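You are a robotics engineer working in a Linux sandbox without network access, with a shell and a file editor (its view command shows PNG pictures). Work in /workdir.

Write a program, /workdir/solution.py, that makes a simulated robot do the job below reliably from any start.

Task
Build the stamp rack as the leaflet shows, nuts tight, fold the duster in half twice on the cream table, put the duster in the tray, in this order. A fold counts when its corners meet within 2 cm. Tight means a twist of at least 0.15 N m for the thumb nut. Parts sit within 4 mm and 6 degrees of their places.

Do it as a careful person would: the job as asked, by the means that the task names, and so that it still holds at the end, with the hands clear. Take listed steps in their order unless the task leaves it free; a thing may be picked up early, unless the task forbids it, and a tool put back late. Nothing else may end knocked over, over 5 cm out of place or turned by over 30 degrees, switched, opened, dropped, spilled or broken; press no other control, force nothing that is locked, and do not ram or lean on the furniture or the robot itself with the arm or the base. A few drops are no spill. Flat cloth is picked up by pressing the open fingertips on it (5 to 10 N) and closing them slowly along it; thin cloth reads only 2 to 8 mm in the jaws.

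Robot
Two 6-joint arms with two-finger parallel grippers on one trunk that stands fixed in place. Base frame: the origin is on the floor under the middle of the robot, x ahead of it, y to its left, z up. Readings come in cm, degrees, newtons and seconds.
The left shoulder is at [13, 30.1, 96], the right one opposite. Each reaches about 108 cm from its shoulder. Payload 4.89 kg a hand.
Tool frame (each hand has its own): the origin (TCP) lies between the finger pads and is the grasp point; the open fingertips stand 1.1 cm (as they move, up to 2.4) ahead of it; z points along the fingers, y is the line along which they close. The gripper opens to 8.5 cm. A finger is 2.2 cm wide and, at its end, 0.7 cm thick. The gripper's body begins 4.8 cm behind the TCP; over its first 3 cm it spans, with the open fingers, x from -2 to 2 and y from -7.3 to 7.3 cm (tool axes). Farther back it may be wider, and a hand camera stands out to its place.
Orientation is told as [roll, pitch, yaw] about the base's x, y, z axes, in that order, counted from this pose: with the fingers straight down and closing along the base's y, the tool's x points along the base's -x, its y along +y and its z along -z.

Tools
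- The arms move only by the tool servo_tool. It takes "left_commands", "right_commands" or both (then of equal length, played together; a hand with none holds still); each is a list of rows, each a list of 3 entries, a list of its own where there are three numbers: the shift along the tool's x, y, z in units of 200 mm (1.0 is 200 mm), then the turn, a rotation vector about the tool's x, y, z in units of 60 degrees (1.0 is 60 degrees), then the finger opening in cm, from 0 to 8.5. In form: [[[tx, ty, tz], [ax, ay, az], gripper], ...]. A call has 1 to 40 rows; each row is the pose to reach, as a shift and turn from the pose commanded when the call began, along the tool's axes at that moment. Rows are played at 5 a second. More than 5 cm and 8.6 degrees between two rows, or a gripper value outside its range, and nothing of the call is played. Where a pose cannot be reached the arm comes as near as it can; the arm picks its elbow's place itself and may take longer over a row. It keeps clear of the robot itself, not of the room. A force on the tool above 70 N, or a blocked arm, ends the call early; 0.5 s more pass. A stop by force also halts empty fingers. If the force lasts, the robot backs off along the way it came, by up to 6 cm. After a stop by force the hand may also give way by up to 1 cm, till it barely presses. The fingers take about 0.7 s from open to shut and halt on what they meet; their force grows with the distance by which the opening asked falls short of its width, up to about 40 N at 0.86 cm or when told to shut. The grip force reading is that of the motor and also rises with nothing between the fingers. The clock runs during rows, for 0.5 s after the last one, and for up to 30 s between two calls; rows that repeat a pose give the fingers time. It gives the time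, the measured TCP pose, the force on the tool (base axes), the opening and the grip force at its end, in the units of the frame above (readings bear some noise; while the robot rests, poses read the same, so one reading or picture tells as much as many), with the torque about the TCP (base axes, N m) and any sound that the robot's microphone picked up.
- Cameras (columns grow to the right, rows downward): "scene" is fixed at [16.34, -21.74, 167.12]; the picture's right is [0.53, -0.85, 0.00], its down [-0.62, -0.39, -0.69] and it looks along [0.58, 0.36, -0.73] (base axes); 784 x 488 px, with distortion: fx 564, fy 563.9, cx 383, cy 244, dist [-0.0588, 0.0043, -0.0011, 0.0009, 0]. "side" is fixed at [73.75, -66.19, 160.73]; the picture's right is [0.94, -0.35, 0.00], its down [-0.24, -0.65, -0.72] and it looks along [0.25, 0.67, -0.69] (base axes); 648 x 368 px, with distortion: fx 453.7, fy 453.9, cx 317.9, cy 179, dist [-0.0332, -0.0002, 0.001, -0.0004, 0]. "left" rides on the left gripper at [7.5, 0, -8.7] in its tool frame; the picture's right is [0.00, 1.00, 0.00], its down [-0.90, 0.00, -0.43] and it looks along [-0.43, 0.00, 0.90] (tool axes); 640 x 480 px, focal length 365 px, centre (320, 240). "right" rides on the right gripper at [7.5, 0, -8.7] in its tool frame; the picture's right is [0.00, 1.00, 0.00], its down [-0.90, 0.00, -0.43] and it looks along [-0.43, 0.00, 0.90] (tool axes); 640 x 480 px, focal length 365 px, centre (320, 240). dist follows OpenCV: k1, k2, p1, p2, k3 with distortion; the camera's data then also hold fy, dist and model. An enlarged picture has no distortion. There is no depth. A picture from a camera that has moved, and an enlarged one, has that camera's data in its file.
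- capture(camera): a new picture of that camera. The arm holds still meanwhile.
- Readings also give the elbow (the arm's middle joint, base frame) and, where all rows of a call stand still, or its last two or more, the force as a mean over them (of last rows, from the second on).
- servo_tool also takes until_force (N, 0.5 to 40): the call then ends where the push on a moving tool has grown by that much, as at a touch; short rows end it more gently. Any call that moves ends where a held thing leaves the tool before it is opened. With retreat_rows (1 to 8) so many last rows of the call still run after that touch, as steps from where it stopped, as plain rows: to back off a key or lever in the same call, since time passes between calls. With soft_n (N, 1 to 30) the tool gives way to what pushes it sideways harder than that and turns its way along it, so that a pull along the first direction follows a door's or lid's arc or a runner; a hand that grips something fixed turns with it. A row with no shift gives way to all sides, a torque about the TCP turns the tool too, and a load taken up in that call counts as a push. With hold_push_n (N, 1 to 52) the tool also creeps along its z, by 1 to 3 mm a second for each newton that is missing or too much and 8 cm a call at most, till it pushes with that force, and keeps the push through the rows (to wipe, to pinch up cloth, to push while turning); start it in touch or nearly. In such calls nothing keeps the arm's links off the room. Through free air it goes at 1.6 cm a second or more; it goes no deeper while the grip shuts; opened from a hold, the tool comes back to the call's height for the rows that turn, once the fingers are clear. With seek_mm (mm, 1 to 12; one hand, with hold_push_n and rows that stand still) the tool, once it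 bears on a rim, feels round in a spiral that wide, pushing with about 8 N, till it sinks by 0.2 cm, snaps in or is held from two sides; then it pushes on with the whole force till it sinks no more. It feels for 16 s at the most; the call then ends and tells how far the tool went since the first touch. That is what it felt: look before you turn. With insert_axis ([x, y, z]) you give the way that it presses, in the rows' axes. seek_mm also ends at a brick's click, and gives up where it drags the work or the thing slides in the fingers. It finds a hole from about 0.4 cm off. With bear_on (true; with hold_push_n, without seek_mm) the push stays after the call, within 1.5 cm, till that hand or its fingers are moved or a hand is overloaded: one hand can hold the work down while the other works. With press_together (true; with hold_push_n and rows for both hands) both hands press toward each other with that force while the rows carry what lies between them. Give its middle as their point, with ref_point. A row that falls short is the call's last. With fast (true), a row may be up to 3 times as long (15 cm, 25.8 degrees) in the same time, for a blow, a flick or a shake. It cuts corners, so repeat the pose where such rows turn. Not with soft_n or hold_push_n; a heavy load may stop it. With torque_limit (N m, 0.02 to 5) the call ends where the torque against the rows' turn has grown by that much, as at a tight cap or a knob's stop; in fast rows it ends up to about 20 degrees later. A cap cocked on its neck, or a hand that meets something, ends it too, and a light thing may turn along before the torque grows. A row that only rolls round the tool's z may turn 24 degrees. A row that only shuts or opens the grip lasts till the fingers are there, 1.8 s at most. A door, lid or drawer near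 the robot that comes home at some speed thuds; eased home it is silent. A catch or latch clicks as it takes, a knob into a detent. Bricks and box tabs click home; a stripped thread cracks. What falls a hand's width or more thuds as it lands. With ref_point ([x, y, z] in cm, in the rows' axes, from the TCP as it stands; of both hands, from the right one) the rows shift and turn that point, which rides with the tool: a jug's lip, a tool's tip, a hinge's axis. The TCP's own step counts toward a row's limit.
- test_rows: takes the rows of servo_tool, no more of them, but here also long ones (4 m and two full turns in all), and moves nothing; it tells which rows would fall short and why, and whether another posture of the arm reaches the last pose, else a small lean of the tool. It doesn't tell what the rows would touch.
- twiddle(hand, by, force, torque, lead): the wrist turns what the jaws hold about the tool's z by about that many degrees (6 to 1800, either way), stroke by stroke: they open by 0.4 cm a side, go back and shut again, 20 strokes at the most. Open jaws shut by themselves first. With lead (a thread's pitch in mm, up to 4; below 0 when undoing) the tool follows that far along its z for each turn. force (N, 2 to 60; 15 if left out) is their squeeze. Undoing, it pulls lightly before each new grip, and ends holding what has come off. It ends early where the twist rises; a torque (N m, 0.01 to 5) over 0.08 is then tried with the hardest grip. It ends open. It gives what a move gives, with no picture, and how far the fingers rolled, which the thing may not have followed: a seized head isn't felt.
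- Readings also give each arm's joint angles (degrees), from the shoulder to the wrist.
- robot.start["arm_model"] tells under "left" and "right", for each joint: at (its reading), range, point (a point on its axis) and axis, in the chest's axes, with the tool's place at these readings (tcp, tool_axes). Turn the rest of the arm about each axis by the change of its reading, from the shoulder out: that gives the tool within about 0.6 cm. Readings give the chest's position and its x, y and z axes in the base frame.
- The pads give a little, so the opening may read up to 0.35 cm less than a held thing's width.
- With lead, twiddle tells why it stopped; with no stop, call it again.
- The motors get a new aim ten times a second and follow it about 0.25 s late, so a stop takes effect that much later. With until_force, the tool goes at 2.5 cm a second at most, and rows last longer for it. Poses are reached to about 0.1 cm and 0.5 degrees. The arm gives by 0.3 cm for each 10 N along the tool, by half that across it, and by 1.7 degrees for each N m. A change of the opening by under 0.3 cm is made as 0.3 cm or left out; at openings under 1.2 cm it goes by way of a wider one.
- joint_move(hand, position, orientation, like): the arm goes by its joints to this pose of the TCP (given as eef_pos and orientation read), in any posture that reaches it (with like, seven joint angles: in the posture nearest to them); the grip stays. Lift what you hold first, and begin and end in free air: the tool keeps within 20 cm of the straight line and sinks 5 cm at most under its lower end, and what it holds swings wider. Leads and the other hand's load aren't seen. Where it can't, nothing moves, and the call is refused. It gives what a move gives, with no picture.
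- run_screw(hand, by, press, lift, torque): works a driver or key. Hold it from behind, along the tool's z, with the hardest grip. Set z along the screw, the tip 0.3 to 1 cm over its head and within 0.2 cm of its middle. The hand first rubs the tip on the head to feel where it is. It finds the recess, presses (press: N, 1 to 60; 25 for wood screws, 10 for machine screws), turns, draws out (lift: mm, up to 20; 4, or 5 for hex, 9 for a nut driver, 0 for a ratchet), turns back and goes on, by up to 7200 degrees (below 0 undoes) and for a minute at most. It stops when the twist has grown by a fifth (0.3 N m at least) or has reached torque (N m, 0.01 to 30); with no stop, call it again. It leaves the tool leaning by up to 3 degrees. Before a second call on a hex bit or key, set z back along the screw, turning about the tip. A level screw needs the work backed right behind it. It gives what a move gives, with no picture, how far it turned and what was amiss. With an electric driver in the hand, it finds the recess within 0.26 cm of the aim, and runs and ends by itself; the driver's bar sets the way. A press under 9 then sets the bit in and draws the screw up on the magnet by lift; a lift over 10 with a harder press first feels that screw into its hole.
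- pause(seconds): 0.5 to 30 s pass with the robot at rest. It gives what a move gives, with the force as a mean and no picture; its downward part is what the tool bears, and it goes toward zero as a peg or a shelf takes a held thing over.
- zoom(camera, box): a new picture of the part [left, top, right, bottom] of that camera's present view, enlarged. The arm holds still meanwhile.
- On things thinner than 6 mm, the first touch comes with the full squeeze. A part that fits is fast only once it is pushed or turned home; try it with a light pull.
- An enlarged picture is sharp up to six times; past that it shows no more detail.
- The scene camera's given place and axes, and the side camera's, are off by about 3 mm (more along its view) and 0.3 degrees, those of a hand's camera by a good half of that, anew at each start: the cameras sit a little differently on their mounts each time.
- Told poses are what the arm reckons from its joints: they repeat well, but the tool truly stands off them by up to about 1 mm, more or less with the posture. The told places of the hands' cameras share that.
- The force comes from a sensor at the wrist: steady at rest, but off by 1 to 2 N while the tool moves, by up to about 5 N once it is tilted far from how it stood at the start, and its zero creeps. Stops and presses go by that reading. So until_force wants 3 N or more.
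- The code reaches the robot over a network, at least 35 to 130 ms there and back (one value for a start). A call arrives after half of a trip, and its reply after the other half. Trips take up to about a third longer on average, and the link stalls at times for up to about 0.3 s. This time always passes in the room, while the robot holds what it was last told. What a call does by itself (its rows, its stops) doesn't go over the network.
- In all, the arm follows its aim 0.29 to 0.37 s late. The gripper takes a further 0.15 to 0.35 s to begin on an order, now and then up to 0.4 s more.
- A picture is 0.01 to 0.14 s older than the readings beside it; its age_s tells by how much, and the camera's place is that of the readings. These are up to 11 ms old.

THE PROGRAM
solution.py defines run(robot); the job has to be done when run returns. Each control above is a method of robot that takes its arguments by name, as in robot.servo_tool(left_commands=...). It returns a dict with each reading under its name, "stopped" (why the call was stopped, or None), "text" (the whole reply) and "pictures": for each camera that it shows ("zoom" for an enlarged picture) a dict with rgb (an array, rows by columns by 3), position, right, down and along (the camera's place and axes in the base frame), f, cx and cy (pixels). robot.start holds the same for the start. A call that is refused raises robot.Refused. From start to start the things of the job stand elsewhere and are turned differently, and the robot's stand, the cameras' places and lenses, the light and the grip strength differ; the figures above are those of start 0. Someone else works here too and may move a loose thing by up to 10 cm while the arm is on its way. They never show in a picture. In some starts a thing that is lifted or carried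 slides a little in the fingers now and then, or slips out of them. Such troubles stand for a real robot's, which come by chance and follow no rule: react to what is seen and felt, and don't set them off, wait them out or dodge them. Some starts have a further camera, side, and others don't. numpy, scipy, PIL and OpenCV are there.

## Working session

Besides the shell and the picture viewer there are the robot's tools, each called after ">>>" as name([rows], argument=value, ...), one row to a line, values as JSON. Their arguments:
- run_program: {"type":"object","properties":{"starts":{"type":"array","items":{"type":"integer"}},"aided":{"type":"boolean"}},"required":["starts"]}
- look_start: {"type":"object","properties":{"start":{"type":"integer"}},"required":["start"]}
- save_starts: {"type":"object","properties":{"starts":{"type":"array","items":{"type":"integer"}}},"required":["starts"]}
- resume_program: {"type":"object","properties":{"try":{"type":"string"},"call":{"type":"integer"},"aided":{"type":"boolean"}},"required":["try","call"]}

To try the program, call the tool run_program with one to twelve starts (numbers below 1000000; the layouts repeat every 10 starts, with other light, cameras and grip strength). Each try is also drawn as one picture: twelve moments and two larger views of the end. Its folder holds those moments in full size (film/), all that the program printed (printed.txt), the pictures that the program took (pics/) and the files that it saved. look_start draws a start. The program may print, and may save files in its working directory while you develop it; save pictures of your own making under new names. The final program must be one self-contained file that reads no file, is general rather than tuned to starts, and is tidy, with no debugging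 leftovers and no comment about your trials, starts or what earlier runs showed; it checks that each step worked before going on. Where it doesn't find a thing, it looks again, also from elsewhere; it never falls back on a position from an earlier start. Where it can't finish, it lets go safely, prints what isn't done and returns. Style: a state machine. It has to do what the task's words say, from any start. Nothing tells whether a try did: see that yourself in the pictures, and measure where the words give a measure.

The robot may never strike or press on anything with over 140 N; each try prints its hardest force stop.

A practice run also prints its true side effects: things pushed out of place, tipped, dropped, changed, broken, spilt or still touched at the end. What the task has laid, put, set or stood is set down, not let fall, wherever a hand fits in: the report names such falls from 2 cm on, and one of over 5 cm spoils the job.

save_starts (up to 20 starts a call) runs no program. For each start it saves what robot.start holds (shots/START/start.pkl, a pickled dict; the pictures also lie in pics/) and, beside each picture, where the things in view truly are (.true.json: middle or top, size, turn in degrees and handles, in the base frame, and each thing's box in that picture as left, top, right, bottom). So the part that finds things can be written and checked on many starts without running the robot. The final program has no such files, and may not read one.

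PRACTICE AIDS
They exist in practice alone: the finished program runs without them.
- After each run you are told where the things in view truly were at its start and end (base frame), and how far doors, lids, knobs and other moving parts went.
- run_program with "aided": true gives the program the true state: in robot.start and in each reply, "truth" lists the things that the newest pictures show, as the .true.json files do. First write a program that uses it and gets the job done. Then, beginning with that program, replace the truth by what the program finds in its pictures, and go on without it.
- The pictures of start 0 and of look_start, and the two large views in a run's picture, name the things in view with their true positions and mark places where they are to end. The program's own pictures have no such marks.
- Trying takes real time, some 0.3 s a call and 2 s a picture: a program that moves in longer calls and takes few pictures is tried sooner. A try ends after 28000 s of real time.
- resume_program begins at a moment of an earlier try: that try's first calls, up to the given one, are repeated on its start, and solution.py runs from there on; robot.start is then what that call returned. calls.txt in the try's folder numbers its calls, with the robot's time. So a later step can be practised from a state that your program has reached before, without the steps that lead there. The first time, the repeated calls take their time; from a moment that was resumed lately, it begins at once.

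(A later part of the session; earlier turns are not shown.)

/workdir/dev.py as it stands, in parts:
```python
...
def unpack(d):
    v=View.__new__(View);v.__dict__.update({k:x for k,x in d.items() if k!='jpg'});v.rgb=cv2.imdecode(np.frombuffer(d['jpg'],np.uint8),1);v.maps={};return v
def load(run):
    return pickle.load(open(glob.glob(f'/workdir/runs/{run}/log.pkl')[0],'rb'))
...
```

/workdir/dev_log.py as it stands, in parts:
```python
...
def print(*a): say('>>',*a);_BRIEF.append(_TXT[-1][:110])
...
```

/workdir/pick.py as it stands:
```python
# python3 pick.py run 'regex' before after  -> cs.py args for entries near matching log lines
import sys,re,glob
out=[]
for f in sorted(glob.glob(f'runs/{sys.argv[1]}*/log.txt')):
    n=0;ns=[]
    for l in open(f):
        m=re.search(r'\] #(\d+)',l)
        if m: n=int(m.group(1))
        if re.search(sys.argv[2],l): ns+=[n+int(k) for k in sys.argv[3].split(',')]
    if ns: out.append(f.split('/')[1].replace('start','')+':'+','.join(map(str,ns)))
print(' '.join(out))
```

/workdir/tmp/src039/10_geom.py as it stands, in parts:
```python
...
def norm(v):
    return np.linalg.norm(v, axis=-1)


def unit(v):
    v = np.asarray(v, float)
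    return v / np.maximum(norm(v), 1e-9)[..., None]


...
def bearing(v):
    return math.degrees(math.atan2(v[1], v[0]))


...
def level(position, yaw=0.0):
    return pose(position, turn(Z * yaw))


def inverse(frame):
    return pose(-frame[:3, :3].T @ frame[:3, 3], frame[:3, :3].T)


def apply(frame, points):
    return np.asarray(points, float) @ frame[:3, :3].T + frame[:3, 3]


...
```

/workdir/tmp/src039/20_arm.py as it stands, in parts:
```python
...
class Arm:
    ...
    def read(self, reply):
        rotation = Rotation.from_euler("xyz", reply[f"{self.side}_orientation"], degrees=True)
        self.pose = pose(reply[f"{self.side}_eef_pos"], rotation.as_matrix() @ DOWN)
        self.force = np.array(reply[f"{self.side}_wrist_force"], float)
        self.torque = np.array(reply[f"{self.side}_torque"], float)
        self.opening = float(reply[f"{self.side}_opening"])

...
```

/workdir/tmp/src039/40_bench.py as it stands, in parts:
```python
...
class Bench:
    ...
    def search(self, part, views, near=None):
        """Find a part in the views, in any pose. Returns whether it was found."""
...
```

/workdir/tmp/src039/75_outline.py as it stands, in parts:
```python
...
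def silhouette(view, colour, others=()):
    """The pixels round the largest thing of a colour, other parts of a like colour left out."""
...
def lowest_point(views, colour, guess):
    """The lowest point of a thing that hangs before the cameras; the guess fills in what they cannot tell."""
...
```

View /workdir/runs/039_start113/film.png

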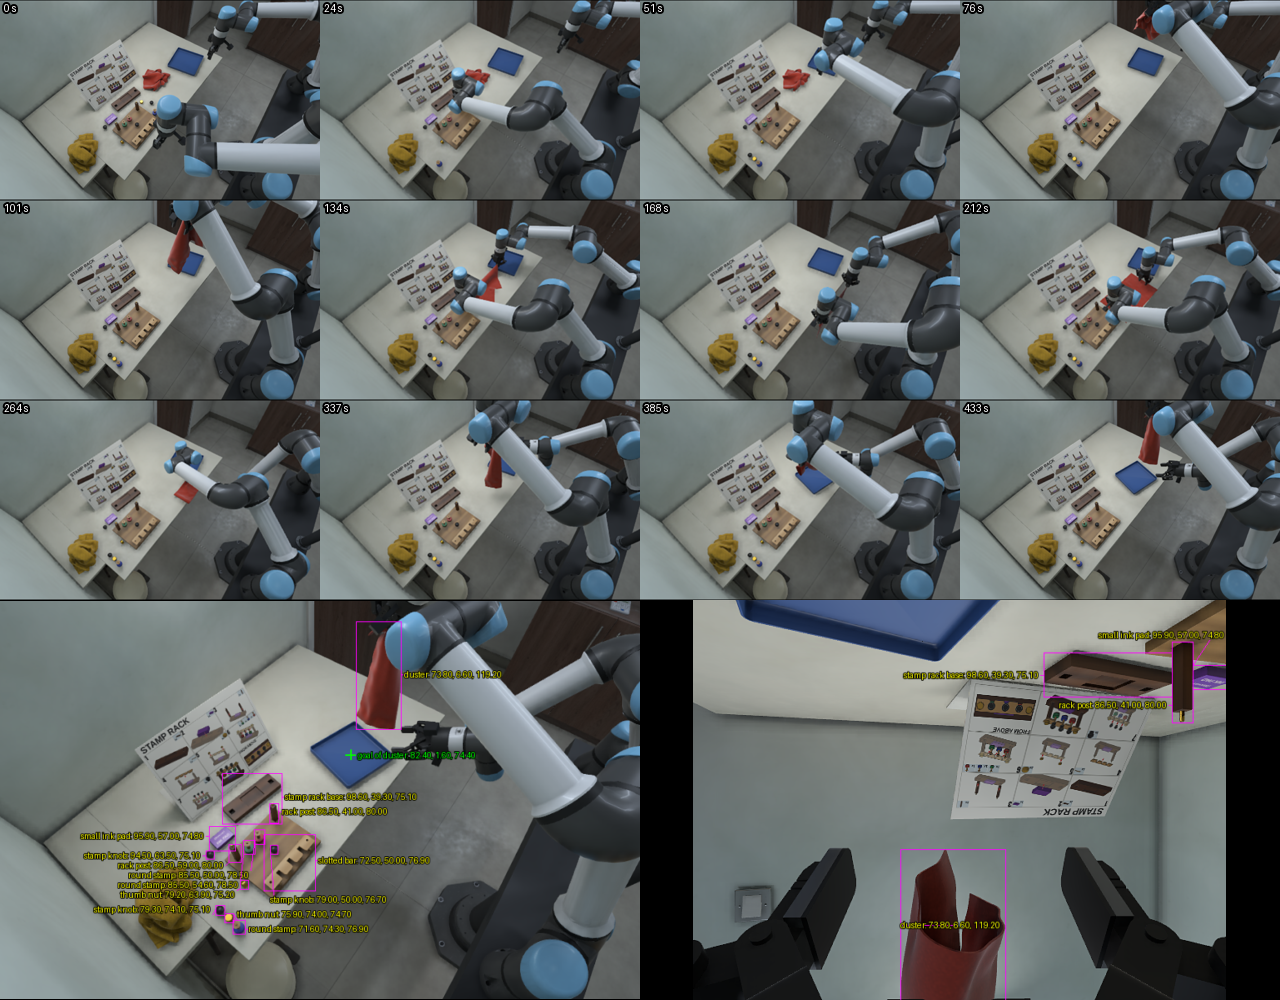

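```bash
cd /workdir && for r in 039_start113 039_start110 039_start111 039_start117 038_start107 038_start109 038_start101 038_start106 039_start116; do echo "--- $r"; grep -E 'hang|caught|taut|hems|pinched|>>' runs/$r/log.txt | sed -E 's/^\[([0-9]+) [0-9]+s\] //; s/pinched (l|r)[a-z]* ([0-9.]+).*/P\1\2/; s/hang (l|r)[a-z]* /\1/; s/caught /c/; s/(>> [a-z_]+:? ?[0-9]*).*/\1/; s/taut \S+ \S+ /T/; s/, /,/g' | tr '\n' ' '; echo; done; grep -B3 -A6 '70 N' runs/039_start118/log.txt | cut -c1-220; sed -n '165,185p' runs/039_start113/calls.txt | cut -c1-200
```

```text
--- 039_start113
>> view 0 Pl0.71 l[3,10,14,20] c0.19 18.86 r[1,18,30,37] c0.15 35.53 T41.76 hems 5.32 167.82 Pr0.15 T34.72 >> view 24 >> smoothed 24 Pl0.25 T32.20 >> strip 422 >> packet 220 >> stow:  >> view 0 Pl0.37 l[16,17,17,17] c0.25 18.74 r[9,10,33,33] c0.25 31.27 l[1,2,30,31] c0.25 30.78 r[5,7,29,30] c0.37 28.84 l[3,4,27,31] >> LIMIT >> END real 1151 pics 60 
--- 039_start110
>> view 0 Pl0.24 l[3,20,29,36] c0.64 34.27 r[3,9,29,30] c0.32 27.73 l[1,2,25,26] c0.24 30.77 r[7,9,31,32] c0.76 29.23 l[3,4,23,24] c0.16 22.94 r[5,19,29,37] c0.00 35.69 >> catch_corner:  >> view 0 Pl0.28 l[5,14,16,25] c0.16 23.16 r[2,15,29,36] c0.16 34.74 l[2,15,30,37] c0.16 35.41 T41.84 hems 3.74 120.80 Pr0.24 T32.34 >> view 0 Pl0.24 T32.53 >> view 24 >> smoothed 24 >> LIMIT >> END real 1151 pics 64 
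--- 039_start111
>> view 0 Pl0.65 l[4,15,18,21] c0.20 19.56 r[1,17,31,37] c0.00 35.78 r[1,17,31,37] c0.17 36.33 T41.80 >> find_long_edge:  >> view 0 Pl0.41 l[9,12,19,21] c0.27 16.99 r[3,5,15,18] c0.31 20.31 l[9,17,21,27] c0.17 25.77 r[2,19,28,36] c0.17 32.09 l[2,9,33,34] c0.00 33.14 l[8,10,33,34] c0.31 32.09 T37.59 >> find_long_edge:  >> view 0 Pl0.27 l[14,16,21,22] >> LIMIT >> END real 1155 pics 57 
--- 039_start117
>> view 0 Pl0.36 l[3,12,26,33] c0.19 31.32 r[2,15,29,36] c0.24 34.91 T41.78 hems 4.87 85.83 Pr0.19 T34.64 >> view 24 >> smoothed 24 Pl0.24 T32.61 >> strip 383 >> WOULD FAIL  (35.8 by 11.7 cm) >> packet 231 >> stow:  >> view 0 Pl0.29 l[2,18,32,39] c0.17 38.67 r[3,14,33,38] c0.19 36.68 >> find_long_edge:  >> view 0 Pl0.48 l[2,12,22,26] c0.24 23.17 r[1,13,29,34] c0.17 32.98 l[2,13,32,36] c0.19 35.99 T41.83 >> find_long_edge:  >> view 0 Pl0.24 >> LIMIT >> END real 1157 pics 68 
--- 038_start107
>> view 0 Pl0.31 l[3,15,29,33] c0.20 31.87 r[2,17,29,38] c0.25 36.14 T41.76 hems 4.65 86.38 Pr0.17 T34.78 >> view 24 Pl0.25 T32.06 >> strip 378 >> fold_once:  >> view 0 Pl0.28 l[8,10,33,35] c0.25 33.03 r[3,3,27,29] c0.28 29.96 l[8,10,33,33] c0.20 31.78 r[2,4,28,32] c0.17 31.62 l[2,12,30,36] c0.20 33.47 T41.57 hems 178.29 4.73 Pl0.28 l[4,11,20,30] c0.81 28.25 r[2,16,29,35] c0.20 34.38 l[1,13,31,35] c0.84 34.77 r[1,21,27,37] c0.17 35.90 T41.67 hems 10.07 195.59 Pr1.85 T32.62 >> LIMIT >> END real 1509 pics 74 
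--- 038_start109
>> view 0 Pl0.83 l[3,14,21,30] c0.16 28.48 r[2,18,31,38] c0.16 36.75 T41.81 hems 4.24 74.87 Pr0.0 >> spread:  >> view 0 Pl0.29 l[4,18,29,36] c0.29 33.02 r[2,4,23,30] c0.21 28.37 l[2,14,27,35] c0.00 33.57 l[2,15,27,35] c0.16 33.84 r[2,21,29,38] c0.16 36.74 T41.77 hems 158.73 5.84 Pl0.23 l[3,18,30,37] c0.21 35.12 r[1,20,30,39] c0.16 37.65 T41.82 hems 3.56 76.23 Pr0.16 T33.54 >> view 24 Pl0.68 T31.67 >> strip 391 >> fold_once:  >> view 0 Pl0.29 l[9,10,35,35] c0.23 34.01 r[3,5,28,28] c0.21 28.52 l[7,10,34,34] c0.23 32.65 >> LIMIT >> END real 1504 pics 81 
--- 038_start101
>> view 0 Pl0.68 l[4,15,20,23] c0.20 21.39 r[1,10,30,33] c0.20 30.92 l[2,3,27,32] c0.24 31.56 r[3,7,29,31] c0.20 29.02 l[0,4,24,30] c0.17 28.70 T34.79 >> find_long_edge:  >> view 0 Pl0.54 l[9,11,14,21] c0.20 19.48 r[2,13,31,38] c0.17 36.43 T41.83 hems 7.79 205.00 Pr0.2 T33.70 >> view 24 Pl0.71 T32.49 >> strip 356 >> fold_once:  >> inspect_duster:  >> inspect_duster:  >> inspect_duster:  >> inspect_duster:  >> inspect_duster:  >> inspect_duster:  >> inspect_duster:  >> inspect_duster:  >> inspect_duster:  >> inspect_duster:  >> inspect_duster:  >> inspect_duster:  >> inspect_duster:  >> inspect_duster:  >> inspect_duster:  >> inspect_duster:  >> inspect_duster:  >> inspect_duster:  >> inspect_duster:  >> Not done: fold the duster twice,put the duster in the tray. >> END real 1359 pics 137 
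--- 038_start106
>> view 0 Pl0.36 l[7,17,18,24] c0.16 22.74 r[2,17,31,38] c0.16 36.52 T41.86 hems 3.07 114.24 Pr0.2 T32.86 >> view 24 Pl0.24 T32.26 >> strip 401 >> packet 201 >> fold_twice:  >> view 0 Pl0.2 l[12,12,36,37] c0.24 35.58 r[5,6,26,28] c0.24 27.74 l[6,8,31,32] c0.00 30.84 l[6,8,32,32] c0.32 30.22 r[2,5,29,29] c0.28 29.39 T36.89 >> find_long_edge:  >> view 0 Pl0.2 l[1,21,32,41] c0.16 39.90 r[2,17,34,38] c0.20 36.86 T41.76 hems 5.97 78.17 Pr0.16 T33.16 >> view 21 Pl0.16 T31.24 >> view 22 Pl0.24 >> LIMIT >> END real 1507 pics 80 
--- 039_start116
>> view 0 Pl0.22 l[4,14,28,34] c0.14 32.48 r[2,19,27,37] c0.14 35.51 T41.79 hems 112.24 4.57 Pl0.25 l[3,18,30,37] c0.22 35.45 r[3,19,29,38] c0.22 36.64 T41.82 hems 3.87 84.04 Pr0.14 T34.82 >> view 24 >> smoothed 24 Pl0.25 T31.88 >> strip 422 >> packet 218 >> tray 216 >> The job is done. >> END real 868 pics 53 
[142 284s] == fold_twice
[144 291s] carry left 1.15 [-0.1 -0.9 -0.4] 
[145 291s] #29 - ([[56.6, 48.4, 74.4], [57.4, 13.2, 74.3], [57.9, 13.7, 74.1], [58.3, 48.9, 74.9]], 0.49)
[146 293s] !! stopped in row 10 (right hand): the force on the tool passed its limit at 70 N (the readings are from after the stop); the commanded pose is now the measured one
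[146 293s] clamped 30 3.78 [ 2.1 -0.5 -0.1]
[147 293s] #30 - ([[56.3, 48.3, 74.2], [57.4, 13.2, 74.3], [57.9, 13.7, 74.1], [58.0, 48.9, 74.8]], 0.5)
[149 302s] carry left 0.26 [-2.1  1.1 -0.6] right 0.26 [2.7 0.5 0.6] 
[150 302s] #31 - ([[58.0, 20.0, 80.2], [57.7, 13.3, 74.3], [58.1, 13.8, 74.1], [59.1, 18.3, 79.1]], 0.26)
[151 304s] carry left 0.26 [-2.4 -0.3 -1.3] right 0.26 [ 2.9 -0.2  0.8] 
[152 304s] #32 - ([[58.1, 15.0, 77.1], [56.8, 12.9, 74.2], [57.4, 13.3, 74.0], [59.1, 13.3, 75.9]], 0.26)
165 334.5 s servo_tool
166 337.2 s servo_tool
167 338.7 s servo_tool
168 341.4 s servo_tool
169 341.5 s capture
170 346.0 s servo_tool
171 346.1 s capture
172 348.2 s servo_tool
173 348.3 s capture
174 350.4 s servo_tool
175 350.5 s capture
176 353.0 s servo_tool
177 355.3 s servo_tool
178 357.6 s servo_tool
179 360.7 s servo_tool
180 362.2 s servo_tool
181 365.3 s servo_tool
182 365.4 s capture
183 369.3 s servo_tool
184 373.6 s servo_tool
185 373.7 s capture
```

```bash
cd /workdir && export PYTHONPATH=$PYTHONPATH:/workdir; python3 cs.py -4 $(python3 pick.py 039_start 'two free' 0) $(python3 pick.py 039_start '>> strip' 0)  039_117:17,18,19,25 039_118:25,29,30 039_112:23,24; grep -A16 '== fold_once' runs/039_start117/log.txt | cut -c1-200;  grep -A12 '== fold_once' runs/039_start118/log.txt | cut -c1-200
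```

```text
[92 186s] == fold_once
[94 191s] #18 area 353 24.4x23.4 ([[61.9, 45.7, 74.9], [56.5, 10.9, 73.3], [81.0, 8.2, 74.1], [84.4, 42.9, 76.0]], 0.97)
[95 191s] #19 area 337 24.8x22.1 ([[61.9, 45.7, 74.9], [56.5, 10.9, 73.3], [81.0, 8.2, 74.1], [84.4, 42.9, 76.0]], 0.97)
[96 192s] carry 
[97 194s] touch left [-0.3 -0.1  3. ] [ 0.01 -0.03  0.  ] [-0.   -0.01 -0.07] [ 0.2  -0.03  0.  ] right [-0.2 -0.1  2.8] [-0.07  0.02  0.  ] [ 0.01  0.03 -0.03] [ 0. -0.  0.]
[98 201s] pinched left 0.24 [-0.4 -1.6  8.4] [73.36 42.   76.57] 0 right 0.84 [ 1.  -1.7  9.1] [69.45 10.9  76.66] 0
[99 202s] carry left 0.24 [-0.3 -0.1 -0.5] right 0.31 [ 0.5 -0.4 -0.8] 
[100 204s] carry left 0.24 [-0.3  0.2  0.2] right 0.31 [ 0.1  0.7 -0.4] 
[101 208s] taut 32.81 1.20 32.61
[102 208s] carry left 0.24 [-0.1  0.1 -0.1] right 0.31 [ 0.2 -0.1 -0.4] 
[102 208s] last 8.60 1.20
[103 212s] carry left 0.24 [-0.5 -0.3  1. ] right 0.31 [ 0.   0.1 -1.3] 
[104 214s] carry left 0.24 [-0.4 -0.6  0.9] right 0.36 [-1.   1.2  0.8] 
[105 215s] carry left 0.24 [-0.7 -0.5  1. ] right 0.36 [-0.3  0.6  0.8] 
[107 220s] carry left 0.24 [-0.6 -0.2  1.3] 
[109 224s] #20 area 383 35.8x11.7 ([[58.0, 42.3, 74.8], [60.7, 8.1, 74.3], [59.4, 6.8, 74.1], [57.5, 42.6, 73.6]], 0.45)
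[109 224s] >> strip 383 35.8x11.7 [ 1.3  1.8 34.3 34.7 35.5 35.9]
[125 242s] == fold_once
[127 247s] #26 area 347 24.2x24.0 ([[65.6, 51.7, 74.2], [61.3, 16.6, 74.2], [86.1, 15.1, 74.1], [87.0, 48.7, 75.8]], 0.96)
[128 247s] #27 area 363 24.8x23.8 ([[65.6, 51.7, 74.2], [61.3, 16.6, 74.2], [86.1, 15.1, 74.1], [87.0, 48.7, 75.8]], 0.96)
[129 249s] carry 
[130 250s] touch left [-0.6 -1.1 -0.6] [ 0.15 -0.09  0.01] [-0.05 -0.02  0.05] [ 0.02  0.2  -0.  ] right [-0.4 -0.4  1. ] [ 0.05 -0.03  0.  ] [0.01 0.02 0.06] [-0.01 -0.1   0.  ]
[131 261s] pinched left 1.15 [ 1.2 -1.   9.2] [77.59 48.64 76.57] 0 right 0.29 [ 0.  -1.3  8.1] [73.78 17.67 76.65] 0
[132 262s] carry left 1.15 [-1.2 -0.7 -0.3] right 0.29 [ 0.8 -0.8 -1. ] 
[133 265s] carry left 1.15 [-0.1 -0.5 -1.1] right 0.29 [ 0.3 -0.6 -0.8] 
[134 268s] taut 32.81 2.90 32.32
[135 269s] carry left 1.15 [-0.3 -0.2  0.3] right 0.29 [ 0.3 -1.3 -1.5] 
[135 269s] last 8.60 1.20
[136 272s] carry left 1.15 [-1.3 -1.  -1.1] right 0.29 [ 0.2 -0.2 -0.9] 
[137 274s] carry left 1.15 [-0.5 -1.1 -1.4] right 0.29 [-0.1 -0.5 -0.7] 
```

View /workdir/tmp/a.png

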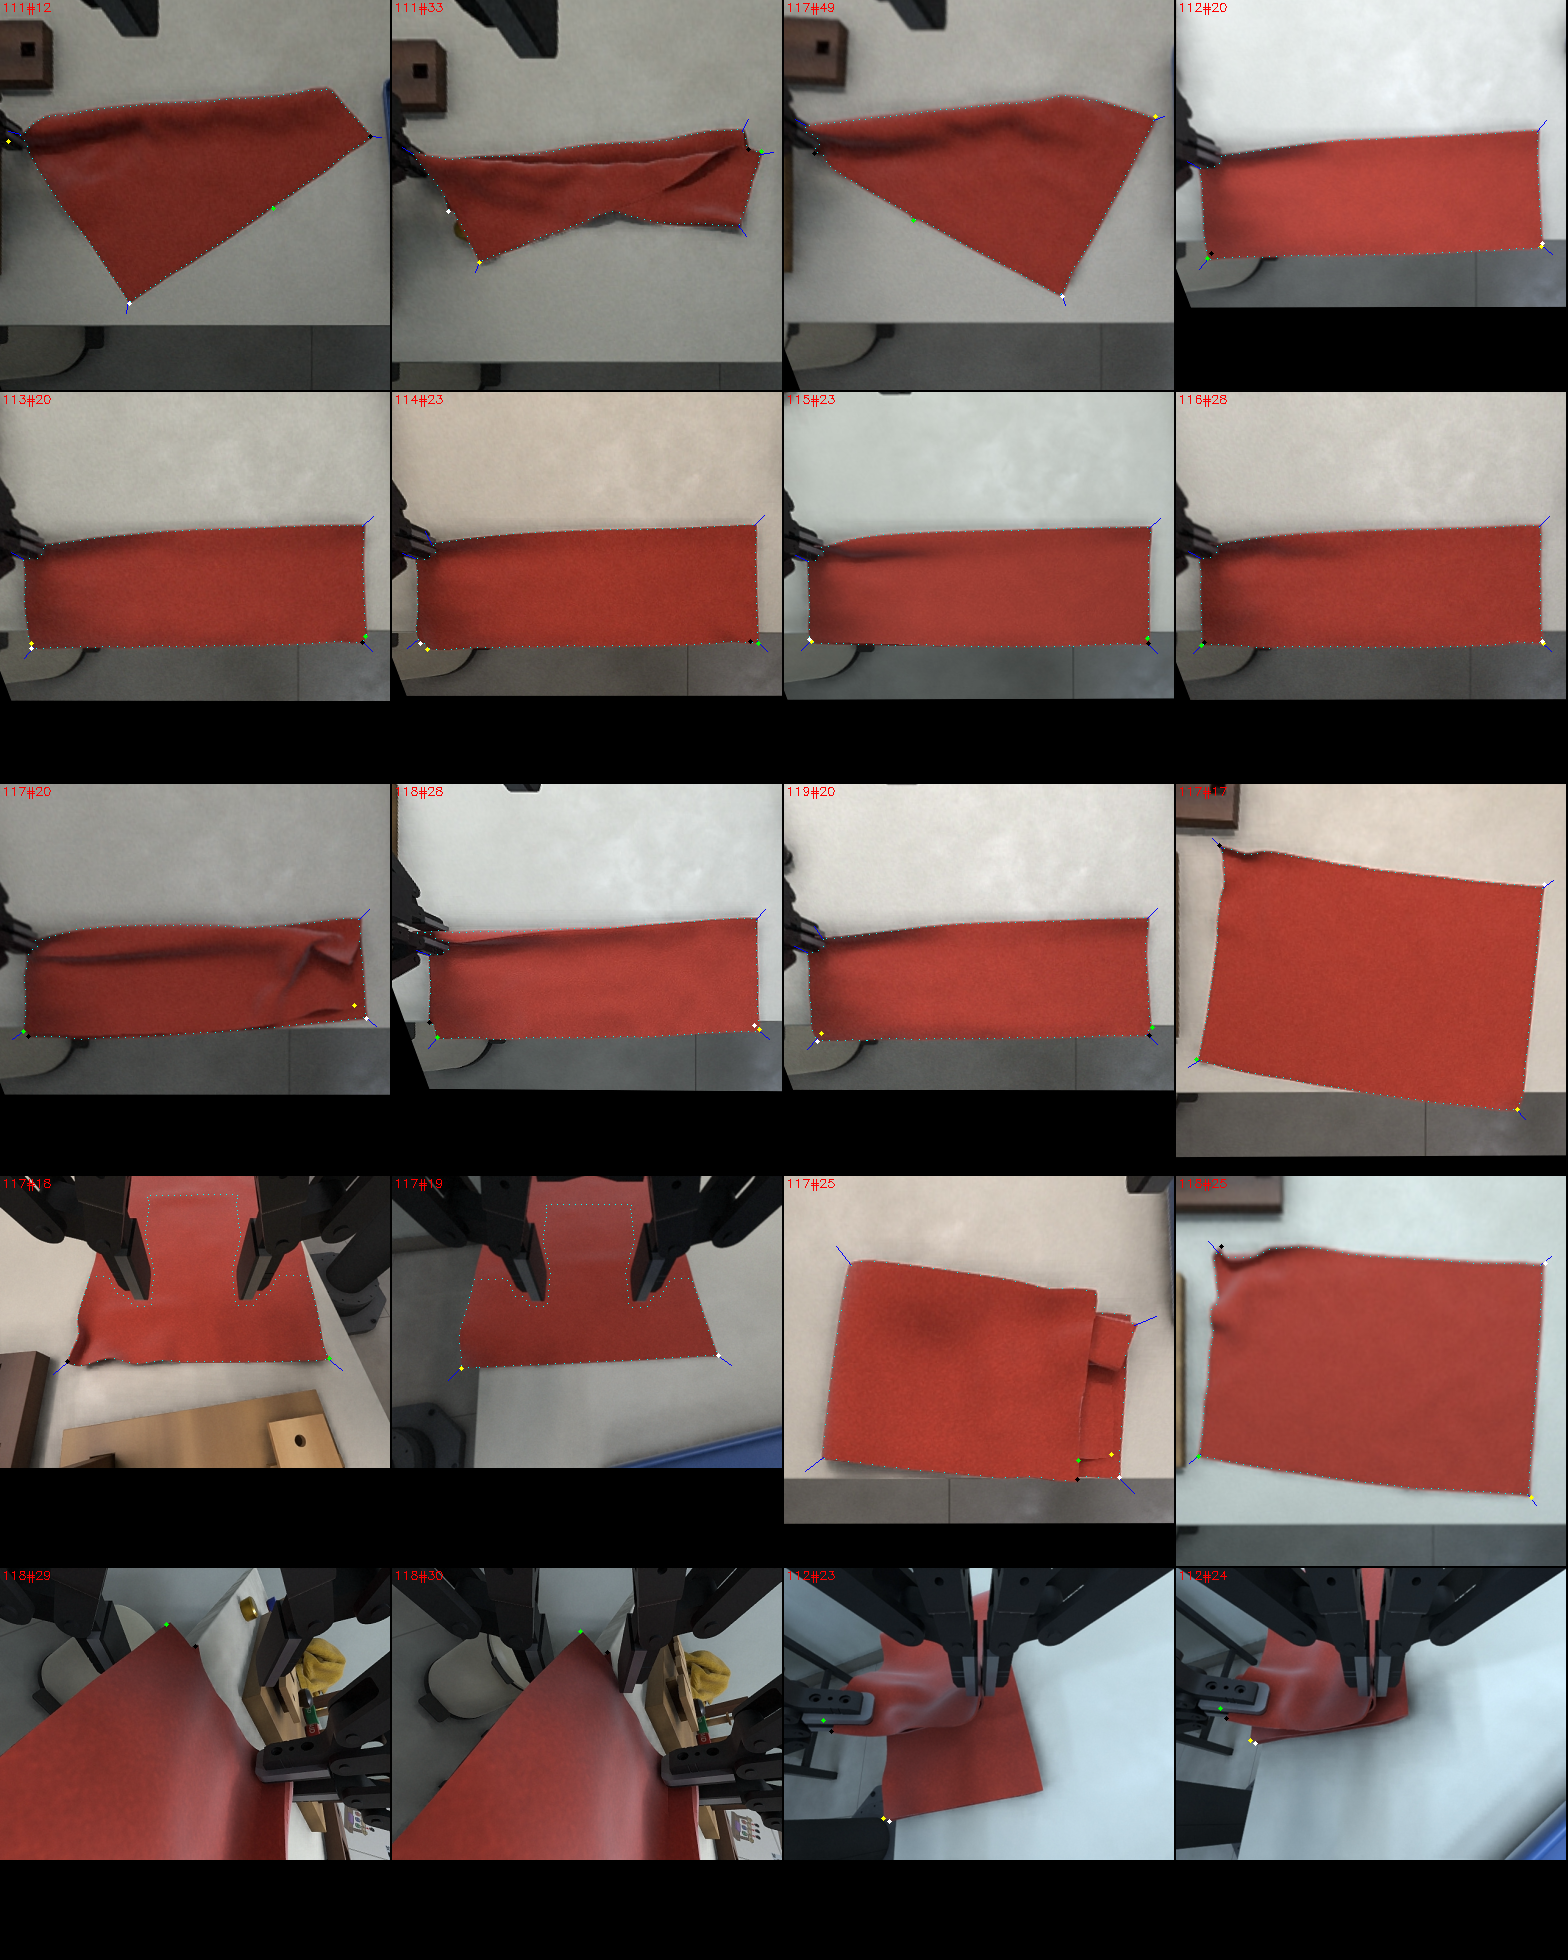

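```bash
cd /workdir && export PYTHONPATH=$PYTHONPATH:/workdir; cat > tmp/m.py <<'EOF'
from dev import *
import re
np.set_printoptions(precision=1)
out=[]
for d in sorted(glob.glob('runs/03[89]_*')):
    T=open(d+'/log.txt').read();L=pickle.load(open(d+'/log.pkl','rb'))
    for m in re.finditer(r'caught (\S+) (\S+)',T):
        n=int(re.findall(r'#(\d+)',T[:m.start()])[-1]);V=[unpack(L[k]['views'][0]) for k in(n-1,n)];c=np.array(L[n]['truth']['own_corners'])
        tip=lowest_point(V,'red',c[c[:,2].argmin()]);to=bearing(V[0].axes[2]+V[1].axes[2]);loc=apply(inverse(level(tip,to)),c);loc=loc[np.argsort(loc[:,2])][:2]
        h=re.findall(r'hang (.*)',T[:m.start()])[-1];nx=re.search(r'(hang .*|taut.*|>>.*)',T[m.end():])[1][:26]
        if loc[1,2]<5 or loc[0,2]>1 or m[1]=='0.00': print(d[5:8]+'_'+d[-3:],n,h,m[1],m[2],loc[0],loc[1],nx)
EOF
python3 tmp/m.py
```

```text
038_100 8 right [2, 17, 32, 36] 0.15 34.08 [-0.3 -0.1 -0.6] [1.  1.5 2.7] hang left [2, 22, 28, 38]
038_101 5 left [4, 15, 20, 23] 0.20 21.39 [ 0.2 -0.3 -0.5] [0.9 8.5 0.8] hang right [1, 10, 30, 33]
038_101 8 right [1, 10, 30, 33] 0.20 30.92 [-1.  -0.5 -0. ] [ 0.2 -4.2  1.9] hang left [2, 3, 27, 32]
038_101 11 left [2, 3, 27, 32] 0.24 31.56 [3.8 1.3 0.5] [ 6.3 -0.1  4.9] hang right [3, 7, 29, 31]
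038_101 14 right [3, 7, 29, 31] 0.20 29.02 [-6.9 -2.4 -0.9] [1.7 1.  0.9] hang left [0, 4, 24, 30]
038_101 17 left [0, 4, 24, 30] 0.17 28.70 [ 0.4  0.3 -0.3] [-0.6 -0.1  4.9] taut 35.13 2.05 34.79
038_105 5 left [4, 15, 26, 31] 0.20 29.78 [-0.1 -0.1 -0.1] [10.1  2.2  4.6] hang right [2, 19, 28, 37]
038_106 27 left [12, 12, 36, 37] 0.24 35.58 [-0.1 -0.  -0.8] [-0.6  4.5  0.3] hang right [5, 6, 26, 28]
038_106 30 right [5, 6, 26, 28] 0.24 27.74 [ 5.1 -5.1  1.4] [ 4.3 -6.9  4.2] hang left [6, 8, 31, 32]
038_106 33 left [6, 8, 31, 32] 0.00 30.84 [ 2.6 -0.  -0.1] [1.7 1.3 0.2] hang left [6, 8, 32, 32]
038_106 36 left [6, 8, 32, 32] 0.32 30.22 [ 0.8  0.2 -0.4] [-2.8  1.2  0.1] hang right [2, 5, 29, 29]
038_106 39 right [2, 5, 29, 29] 0.28 29.39 [ 5.2 -8.2  1.2] [  3.4 -10.    2.5] taut 37.29 2.35 36.89
038_106 48 right [2, 17, 34, 38] 0.20 36.86 [-1.2 -0.7  0. ] [7.3 1.4 4.1] taut 41.93 1.00 41.76
038_107 5 left [3, 15, 29, 33] 0.20 31.87 [ 0.2  0.2 -0.1] [9.  6.5 3.8] hang right [2, 17, 29, 38]
038_107 23 left [8, 10, 33, 35] 0.25 33.03 [-0.6 -0.  -0.5] [-1.1  1.9  1. ] hang right [3, 3, 27, 29]
038_107 26 right [3, 3, 27, 29] 0.28 29.96 [ 9.2 -4.3  2.3] [ 8.9 -5.8  4.3] hang left [8, 10, 33, 33]
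038_107 29 left [8, 10, 33, 33] 0.20 31.78 [ 2.9 -1.6 -0.5] [-2.9  1.8  0.3] hang right [2, 4, 28, 32]
038_107 32 right [2, 4, 28, 32] 0.17 31.62 [ 1.4  0.1 -0.3] [ 0.9 -0.8  4. ] hang left [2, 12, 30, 36]
038_107 35 left [2, 12, 30, 36] 0.20 33.47 [ 0.  -0.7 -0.2] [0.7 6.6 3.8] taut 42.01 2.60 41.57
038_107 47 left [1, 13, 31, 35] 0.84 34.77 [ 0.5 -0.2 -0.1] [ 5.4 -0.6  4.1] hang right [1, 21, 27, 37]
038_108 5 left [3, 14, 18, 22] 0.20 20.46 [-0.  -0.2 -0.7] [-0.3  9.4  1.7] hang right [2, 19, 32, 37]
038_108 8 right [2, 19, 32, 37] 0.20 35.26 [-1.1 -0.2 -0.3] [5.8 1.1 4.6] taut 41.90 1.00 41.73
038_109 17 left [4, 18, 29, 36] 0.29 33.02 [-7.3 -1.3 -4.5] [-14.7   5.8   2.5] hang right [2, 4, 23, 30]
038_109 23 left [2, 14, 27, 35] 0.00 33.57 [ 4.5 -1.6 -0.9] [6.6 3.8 6.5] hang left [2, 15, 27, 35]
038_109 53 left [9, 10, 35, 35] 0.23 34.01 [-3.8 -1.  -0.4] [-0.3  0.3 -0.3] hang right [3, 5, 28, 28]
038_109 56 right [3, 5, 28, 28] 0.21 28.52 [-2.7 -6.1  2.8] [-6.3 -2.4  3.5] hang left [7, 10, 34, 34]
038_109 59 left [7, 10, 34, 34] 0.23 32.65 [-3.3  0.2 -0.4] [-1.2 -0.6 -0.3] >> LIMIT
039_110 8 right [3, 9, 29, 30] 0.32 27.73 [-0.6  3.7 -0.6] [ 0.3 -0.5 -0.1] hang left [1, 2, 25, 26]
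039_110 11 left [1, 2, 25, 26] 0.24 30.77 [ 9.  -2.6  1. ] [ 9.3 -2.4  3.4] hang right [7, 9, 31, 32]
039_110 14 right [7, 9, 31, 32] 0.76 29.23 [-11.3  -2.6  -1.9] [-5.6  3.6 -1.2] hang left [3, 4, 23, 24]
039_110 17 left [3, 4, 23, 24] 0.16 22.94 [2.1 2.2 0.3] [-4.4 -1.1  1.1] hang right [5, 19, 29, 37]
039_110 20 right [5, 19, 29, 37] 0.00 35.69 [-0.1  0.1 -0.4] [-11.1   5.1   9. ] >> catch_corner: the duste
039_111 5 left [4, 15, 18, 21] 0.20 19.56 [ 0.6 -0.4 -0.6] [-6.3  7.8  1.3] hang right [1, 17, 31, 37]
039_111 8 right [1, 17, 31, 37] 0.00 35.78 [ 0.6  0.1 -0.1] [3.9 3.5 5.3] hang right [1, 17, 31, 37]
039_111 17 left [9, 12, 19, 21] 0.27 16.99 [-2.2  3.  -3.4] [-5.9 -2.5  0.9] hang right [3, 5, 15, 18]
039_111 20 right [3, 5, 15, 18] 0.31 20.31 [8.6 9.5 4. ] [4.3 6.1 6.1] hang left [9, 17, 21, 27]
039_111 29 left [2, 9, 33, 34] 0.00 33.14 [7.4 5.9 0. ] [3.  0.3 0.6] hang left [8, 10, 33, 34]
039_111 32 left [8, 10, 33, 34] 0.31 32.09 [-1.1  0.1 -0.4] [-5.9 -4.3  0.3] taut 38.03 2.65 37.59
039_113 33 left [16, 17, 17, 17] 0.25 18.74 [-4.5 -8.4  3.6] [-4.1 -8.6  3.6] hang right [9, 10, 33, 33]
039_113 36 right [9, 10, 33, 33] 0.25 31.27 [ 0.8  0.1 -0.4] [-0.1  0.1 -0. ] hang left [1, 2, 30, 31]
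039_113 39 left [1, 2, 30, 31] 0.25 30.78 [4.6 8.5 2.5] [4.  9.6 4.1] hang right [5, 7, 29, 30]
039_113 42 right [5, 7, 29, 30] 0.37 28.84 [-0.7 -3.  -0.6] [3.7 1.3 0.3] hang left [3, 4, 27, 31]
039_115 5 left [3, 18, 29, 35] 0.16 32.68 [ 6.7 -0.4 -2.1] [6.5 7.1 4. ] hang right [6, 12, 33, 34]
039_115 8 right [6, 12, 33, 34] 0.16 32.84 [-0.4 -0.4 -0.4] [ 2.3 -5.2  0.5] hang left [1, 21, 28, 38]
039_116 5 left [4, 14, 28, 34] 0.14 32.48 [-0.4 -0.1 -0.4] [-5.   1.1  4.9] hang right [2, 19, 27, 37]
039_117 37 right [3, 14, 33, 38] 0.19 36.68 [-0.5 -0.3 -0.3] [2.4 1.7 4.6] >> find_long_edge: the dus
039_117 42 left [2, 12, 22, 26] 0.24 23.17 [-8.9 -5.6 -0.1] [-4.5 -2.7  2.1] hang right [1, 13, 29, 34]
039_117 48 left [2, 13, 32, 36] 0.19 35.99 [ 0.3  0.1 -0.2] [ 4.1 -1.   4.4] taut 42.01 1.10 41.83
039_118 14 left [2, 12, 28, 32] 0.16 30.84 [-0.4 -0.3 -0.2] [ 5.9 -2.6  3.8] hang right [2, 20, 28, 37]
```

```bash
cd /workdir && export PYTHONPATH=$PYTHONPATH:/workdir; cat > tmp/lt.py <<'EOF'
def downward_rays(view, colour):
    """The rays to the tips at the lower end of a thing that hangs before the camera, the lowest first."""
    pixels = gaussian_filter1d(silhouette(view, colour).astype(float), 2.0, axis=0, mode="wrap")
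    rays = unit(view.rays(pixels))
    drop = -rays[:, 2]
    rays = rays[(drop == maximum_filter1d(drop, 31, mode="wrap")) & (drop > drop.max() - 0.25)]
    return rays[np.argsort(rays[:, 2])][:4]


def crossing(views, rays):
    """The point that is nearest to one ray from each view, and how far it is from them."""
    off_rays = [np.eye(3) - np.outer(ray, ray) for ray in rays]
    point = np.linalg.solve(sum(off_rays), sum(off @ view.eye for off, view in zip(off_rays, views)))
    return point, max(norm(off @ (point - view.eye)) for off, view in zip(off_rays, views))


def low_tips(views, colour):
    """The tips at the lower end of a hanging thing on which all views agree, the lowest first."""
    matches = [crossing(views, rays) for rays in itertools.product(*(downward_rays(view, colour) for view in views))]
    tips = []
    for point, miss in sorted(matches, key=lambda match: match[1]):
        if not tips or miss < 0.4 and all(norm(point - tip) > 1.5 for tip in tips):
            tips.append(point)
    return sorted(tips, key=lambda tip: tip[2])
EOF
cat > tmp/m.py <<'EOF'
from dev import *
import re
exec(open('tmp/lt.py').read())
np.set_printoptions(precision=1)
E=[];ims=[]
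for d in sorted(glob.glob('runs/03[89]_*')):
    T=open(d+'/log.txt').read();L=pickle.load(open(d+'/log.pkl','rb'))
    for m in re.finditer(r'caught (\S+) (\S+)',T):
        n=int(re.findall(r'#(\d+)',T[:m.start()])[-1]);V=[unpack(L[k]['views'][0]) for k in(n-2,n-1,n)];c=np.array(L[n]['truth']['own_corners']);c=c[np.argsort(c[:,2])]
        old=lowest_point(V[1:],'red',c[0]);new=low_tips(V,'red');e=lambda p:norm(c-p).min();E.append((e(old),e(new[0])))
        if max(E[-1])>1.3 or new[0][2]>c[0,2]+1.5:
            print(d[5:8]+'_'+d[-3:],n,f'{e(old):.1f}',np.array([e(p) for p in new]),np.array(new)[:,2]-c[0,2],c[1]-c[0]);ims.append(f'{d[5:8]}_{d[-3:]}:{n-2},{n-1},{n}')
E=np.array(E);print(len(E),np.median(E,0),(E>1.5).sum(0));open('tmp/sel','w').write(' '.join(ims[:16]))
EOF
python3 tmp/m.py; python3 cs.py -6 $(cat tmp/sel)
```

```text
038_100 8 0.7 [1.3] [0.8] [1.6 1.3 3.3]
038_100 11 0.7 [2.6] [0.8] [5.5 1.1 9.4]
038_101 5 0.6 [0.4] [1.6] [-3.7  8.   1.3]
038_101 8 1.1 [2.2] [0.3] [ 0.2 -3.9  1.9]
038_101 11 4.1 [6.7] [-1.2] [2.8 0.  4.4]
038_101 14 2.1 [0.7] [0.1] [9.1 1.3 1.8]
038_101 23 1.3 [1.4] [0.1] [-8.2  3.6  7.8]
038_101 26 0.4 [2.3] [1.] [8.4 0.3 5.9]
038_102 8 0.4 [5.3] [2.3] [10.8 -5.3  6.4]
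038_103 8 0.6 [4.8] [2.2] [11.4 -2.7  6.1]
038_104 8 0.2 [3.3] [1.5] [  6.1 -10.2   8.5]
038_104 17 0.4 [1.7] [0.7] [ 9.  -2.5  9.5]
038_105 8 0.2 [1.8] [0.7] [10.4 -3.2  8. ]
038_106 8 0.7 [2.8] [1.] [13.1 -4.5  7.6]
038_106 30 7.4 [9.1] [-1.4] [-1.3 -1.5  2.8]
038_106 33 2.1 [1.4] [0.3] [-1.5  0.6  0.3]
038_106 39 9.8 [10.1] [-1.2] [-2.2 -1.3  1.3]
038_106 48 1.4 [3.5] [0.6] [ 8.8 -0.2  4.1]
038_107 8 0.1 [2.] [0.8] [ 6.9 -5.8  7.6]
038_107 23 0.8 [6.8] [2.3] [-1.4  1.3  1.5]
038_107 26 10.5 [9.8] [-2.1] [-0.6 -1.4  2. ]
038_107 29 3.4 [2.7] [0.2] [-6.7 -0.4  0.8]
038_107 32 1.4 [8.8] [1.7] [-0.7 -0.8  4.3]
038_107 50 0.4 [1.4] [0.6] [ 6.4 -0.8  9.1]
038_108 5 0.7 [0.6] [2.6] [-5.9  7.5  2.4]
038_108 8 1.1 [2.2] [0.7] [7.  0.3 4.9]
038_109 8 1.0 [3.8] [1.5] [9.5 4.4 6.5]
038_109 17 8.7 [10.9] [5.] [-10.    2.2   7. ]
038_109 23 4.9 [3.8] [1.3] [-1.1  5.7  7.4]
038_109 26 6.1 [4.6] [1.5] [-0.4  6.3  7.5]
038_109 29 0.2 [1.4] [0.2] [  1.  -11.3   9.5]
038_109 35 0.5 [1.4] [0.3] [4.2 6.8 5.7]
038_109 38 0.2 [3.1] [1.2] [12.2 -2.3  8.1]
038_109 56 7.2 [7.1 1.8] [-2.9 -0.6] [-2.5  4.5  0.7]
038_109 59 1.4 [0.9] [-0.2] [2.2 0.4 0.1]
039_110 11 9.5 [8.8] [-0.9] [0.1 0.3 2.4]
039_110 14 6.8 [1.1] [0.2] [6.9 4.9 0.7]
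039_110 17 3.1 [3.3 3.9] [-0.3  0. ] [-3.5 -6.4  0.8]
039_110 28 0.4 [2.6] [2.1] [9.1 5.4 7. ]
039_110 31 1.4 [2.3] [0.6] [ 5.7 -1.6  6.4]
039_111 5 0.9 [0.7] [2.3] [-10.    3.7   1.9]
039_111 17 5.0 [6.5] [2.9] [-0.6 -6.6  4.3]
039_111 20 9.7 [9.8] [-4.] [-5.  -2.3  2.1]
039_111 26 6.3 [6.4] [3.6] [-5.8 -1.4  9.1]
039_111 29 3.1 [2.1] [0.6] [-1.1 -7.   0.6]
039_111 32 1.2 [2.1] [-0.1] [-2.1 -6.2  0.7]
039_112 8 1.3 [1.6] [1.3] [ 5.7 -1.6  6.2]
039_113 33 10.2 [ 9.8 10.9] [-3.9 -3.3] [0.4 0.  0. ]
039_113 39 10.0 [10.1] [-2.7] [-1.   0.7  1.6]
039_113 42 3.2 [1.5] [0.5] [5.5 2.8 0.9]
039_115 5 7.0 [7.5] [3.5] [-3.8  6.5  6.1]
039_115 11 1.0 [2.7] [0.8] [ 6.8 -1.6  9.6]
039_116 8 1.4 [2.] [1.5] [ 7.  -9.7  9.6]
039_116 17 0.3 [2.3] [0.8] [  6.2 -10.4   8.4]
039_117 5 1.6 [1.8] [0.9] [-8.5  6.5  6.1]
039_117 37 0.7 [2.7] [2.] [3.3 1.3 4.9]
039_117 42 5.7 [3.6] [-0.3] [2.  4.8 2.2]
039_117 48 0.4 [1.4] [0.7] [3.8 1.2 4.6]
039_119 8 0.3 [2.] [0.8] [10.1 -2.4  5.6]
102 [0.7 1.4] [24 46]
```

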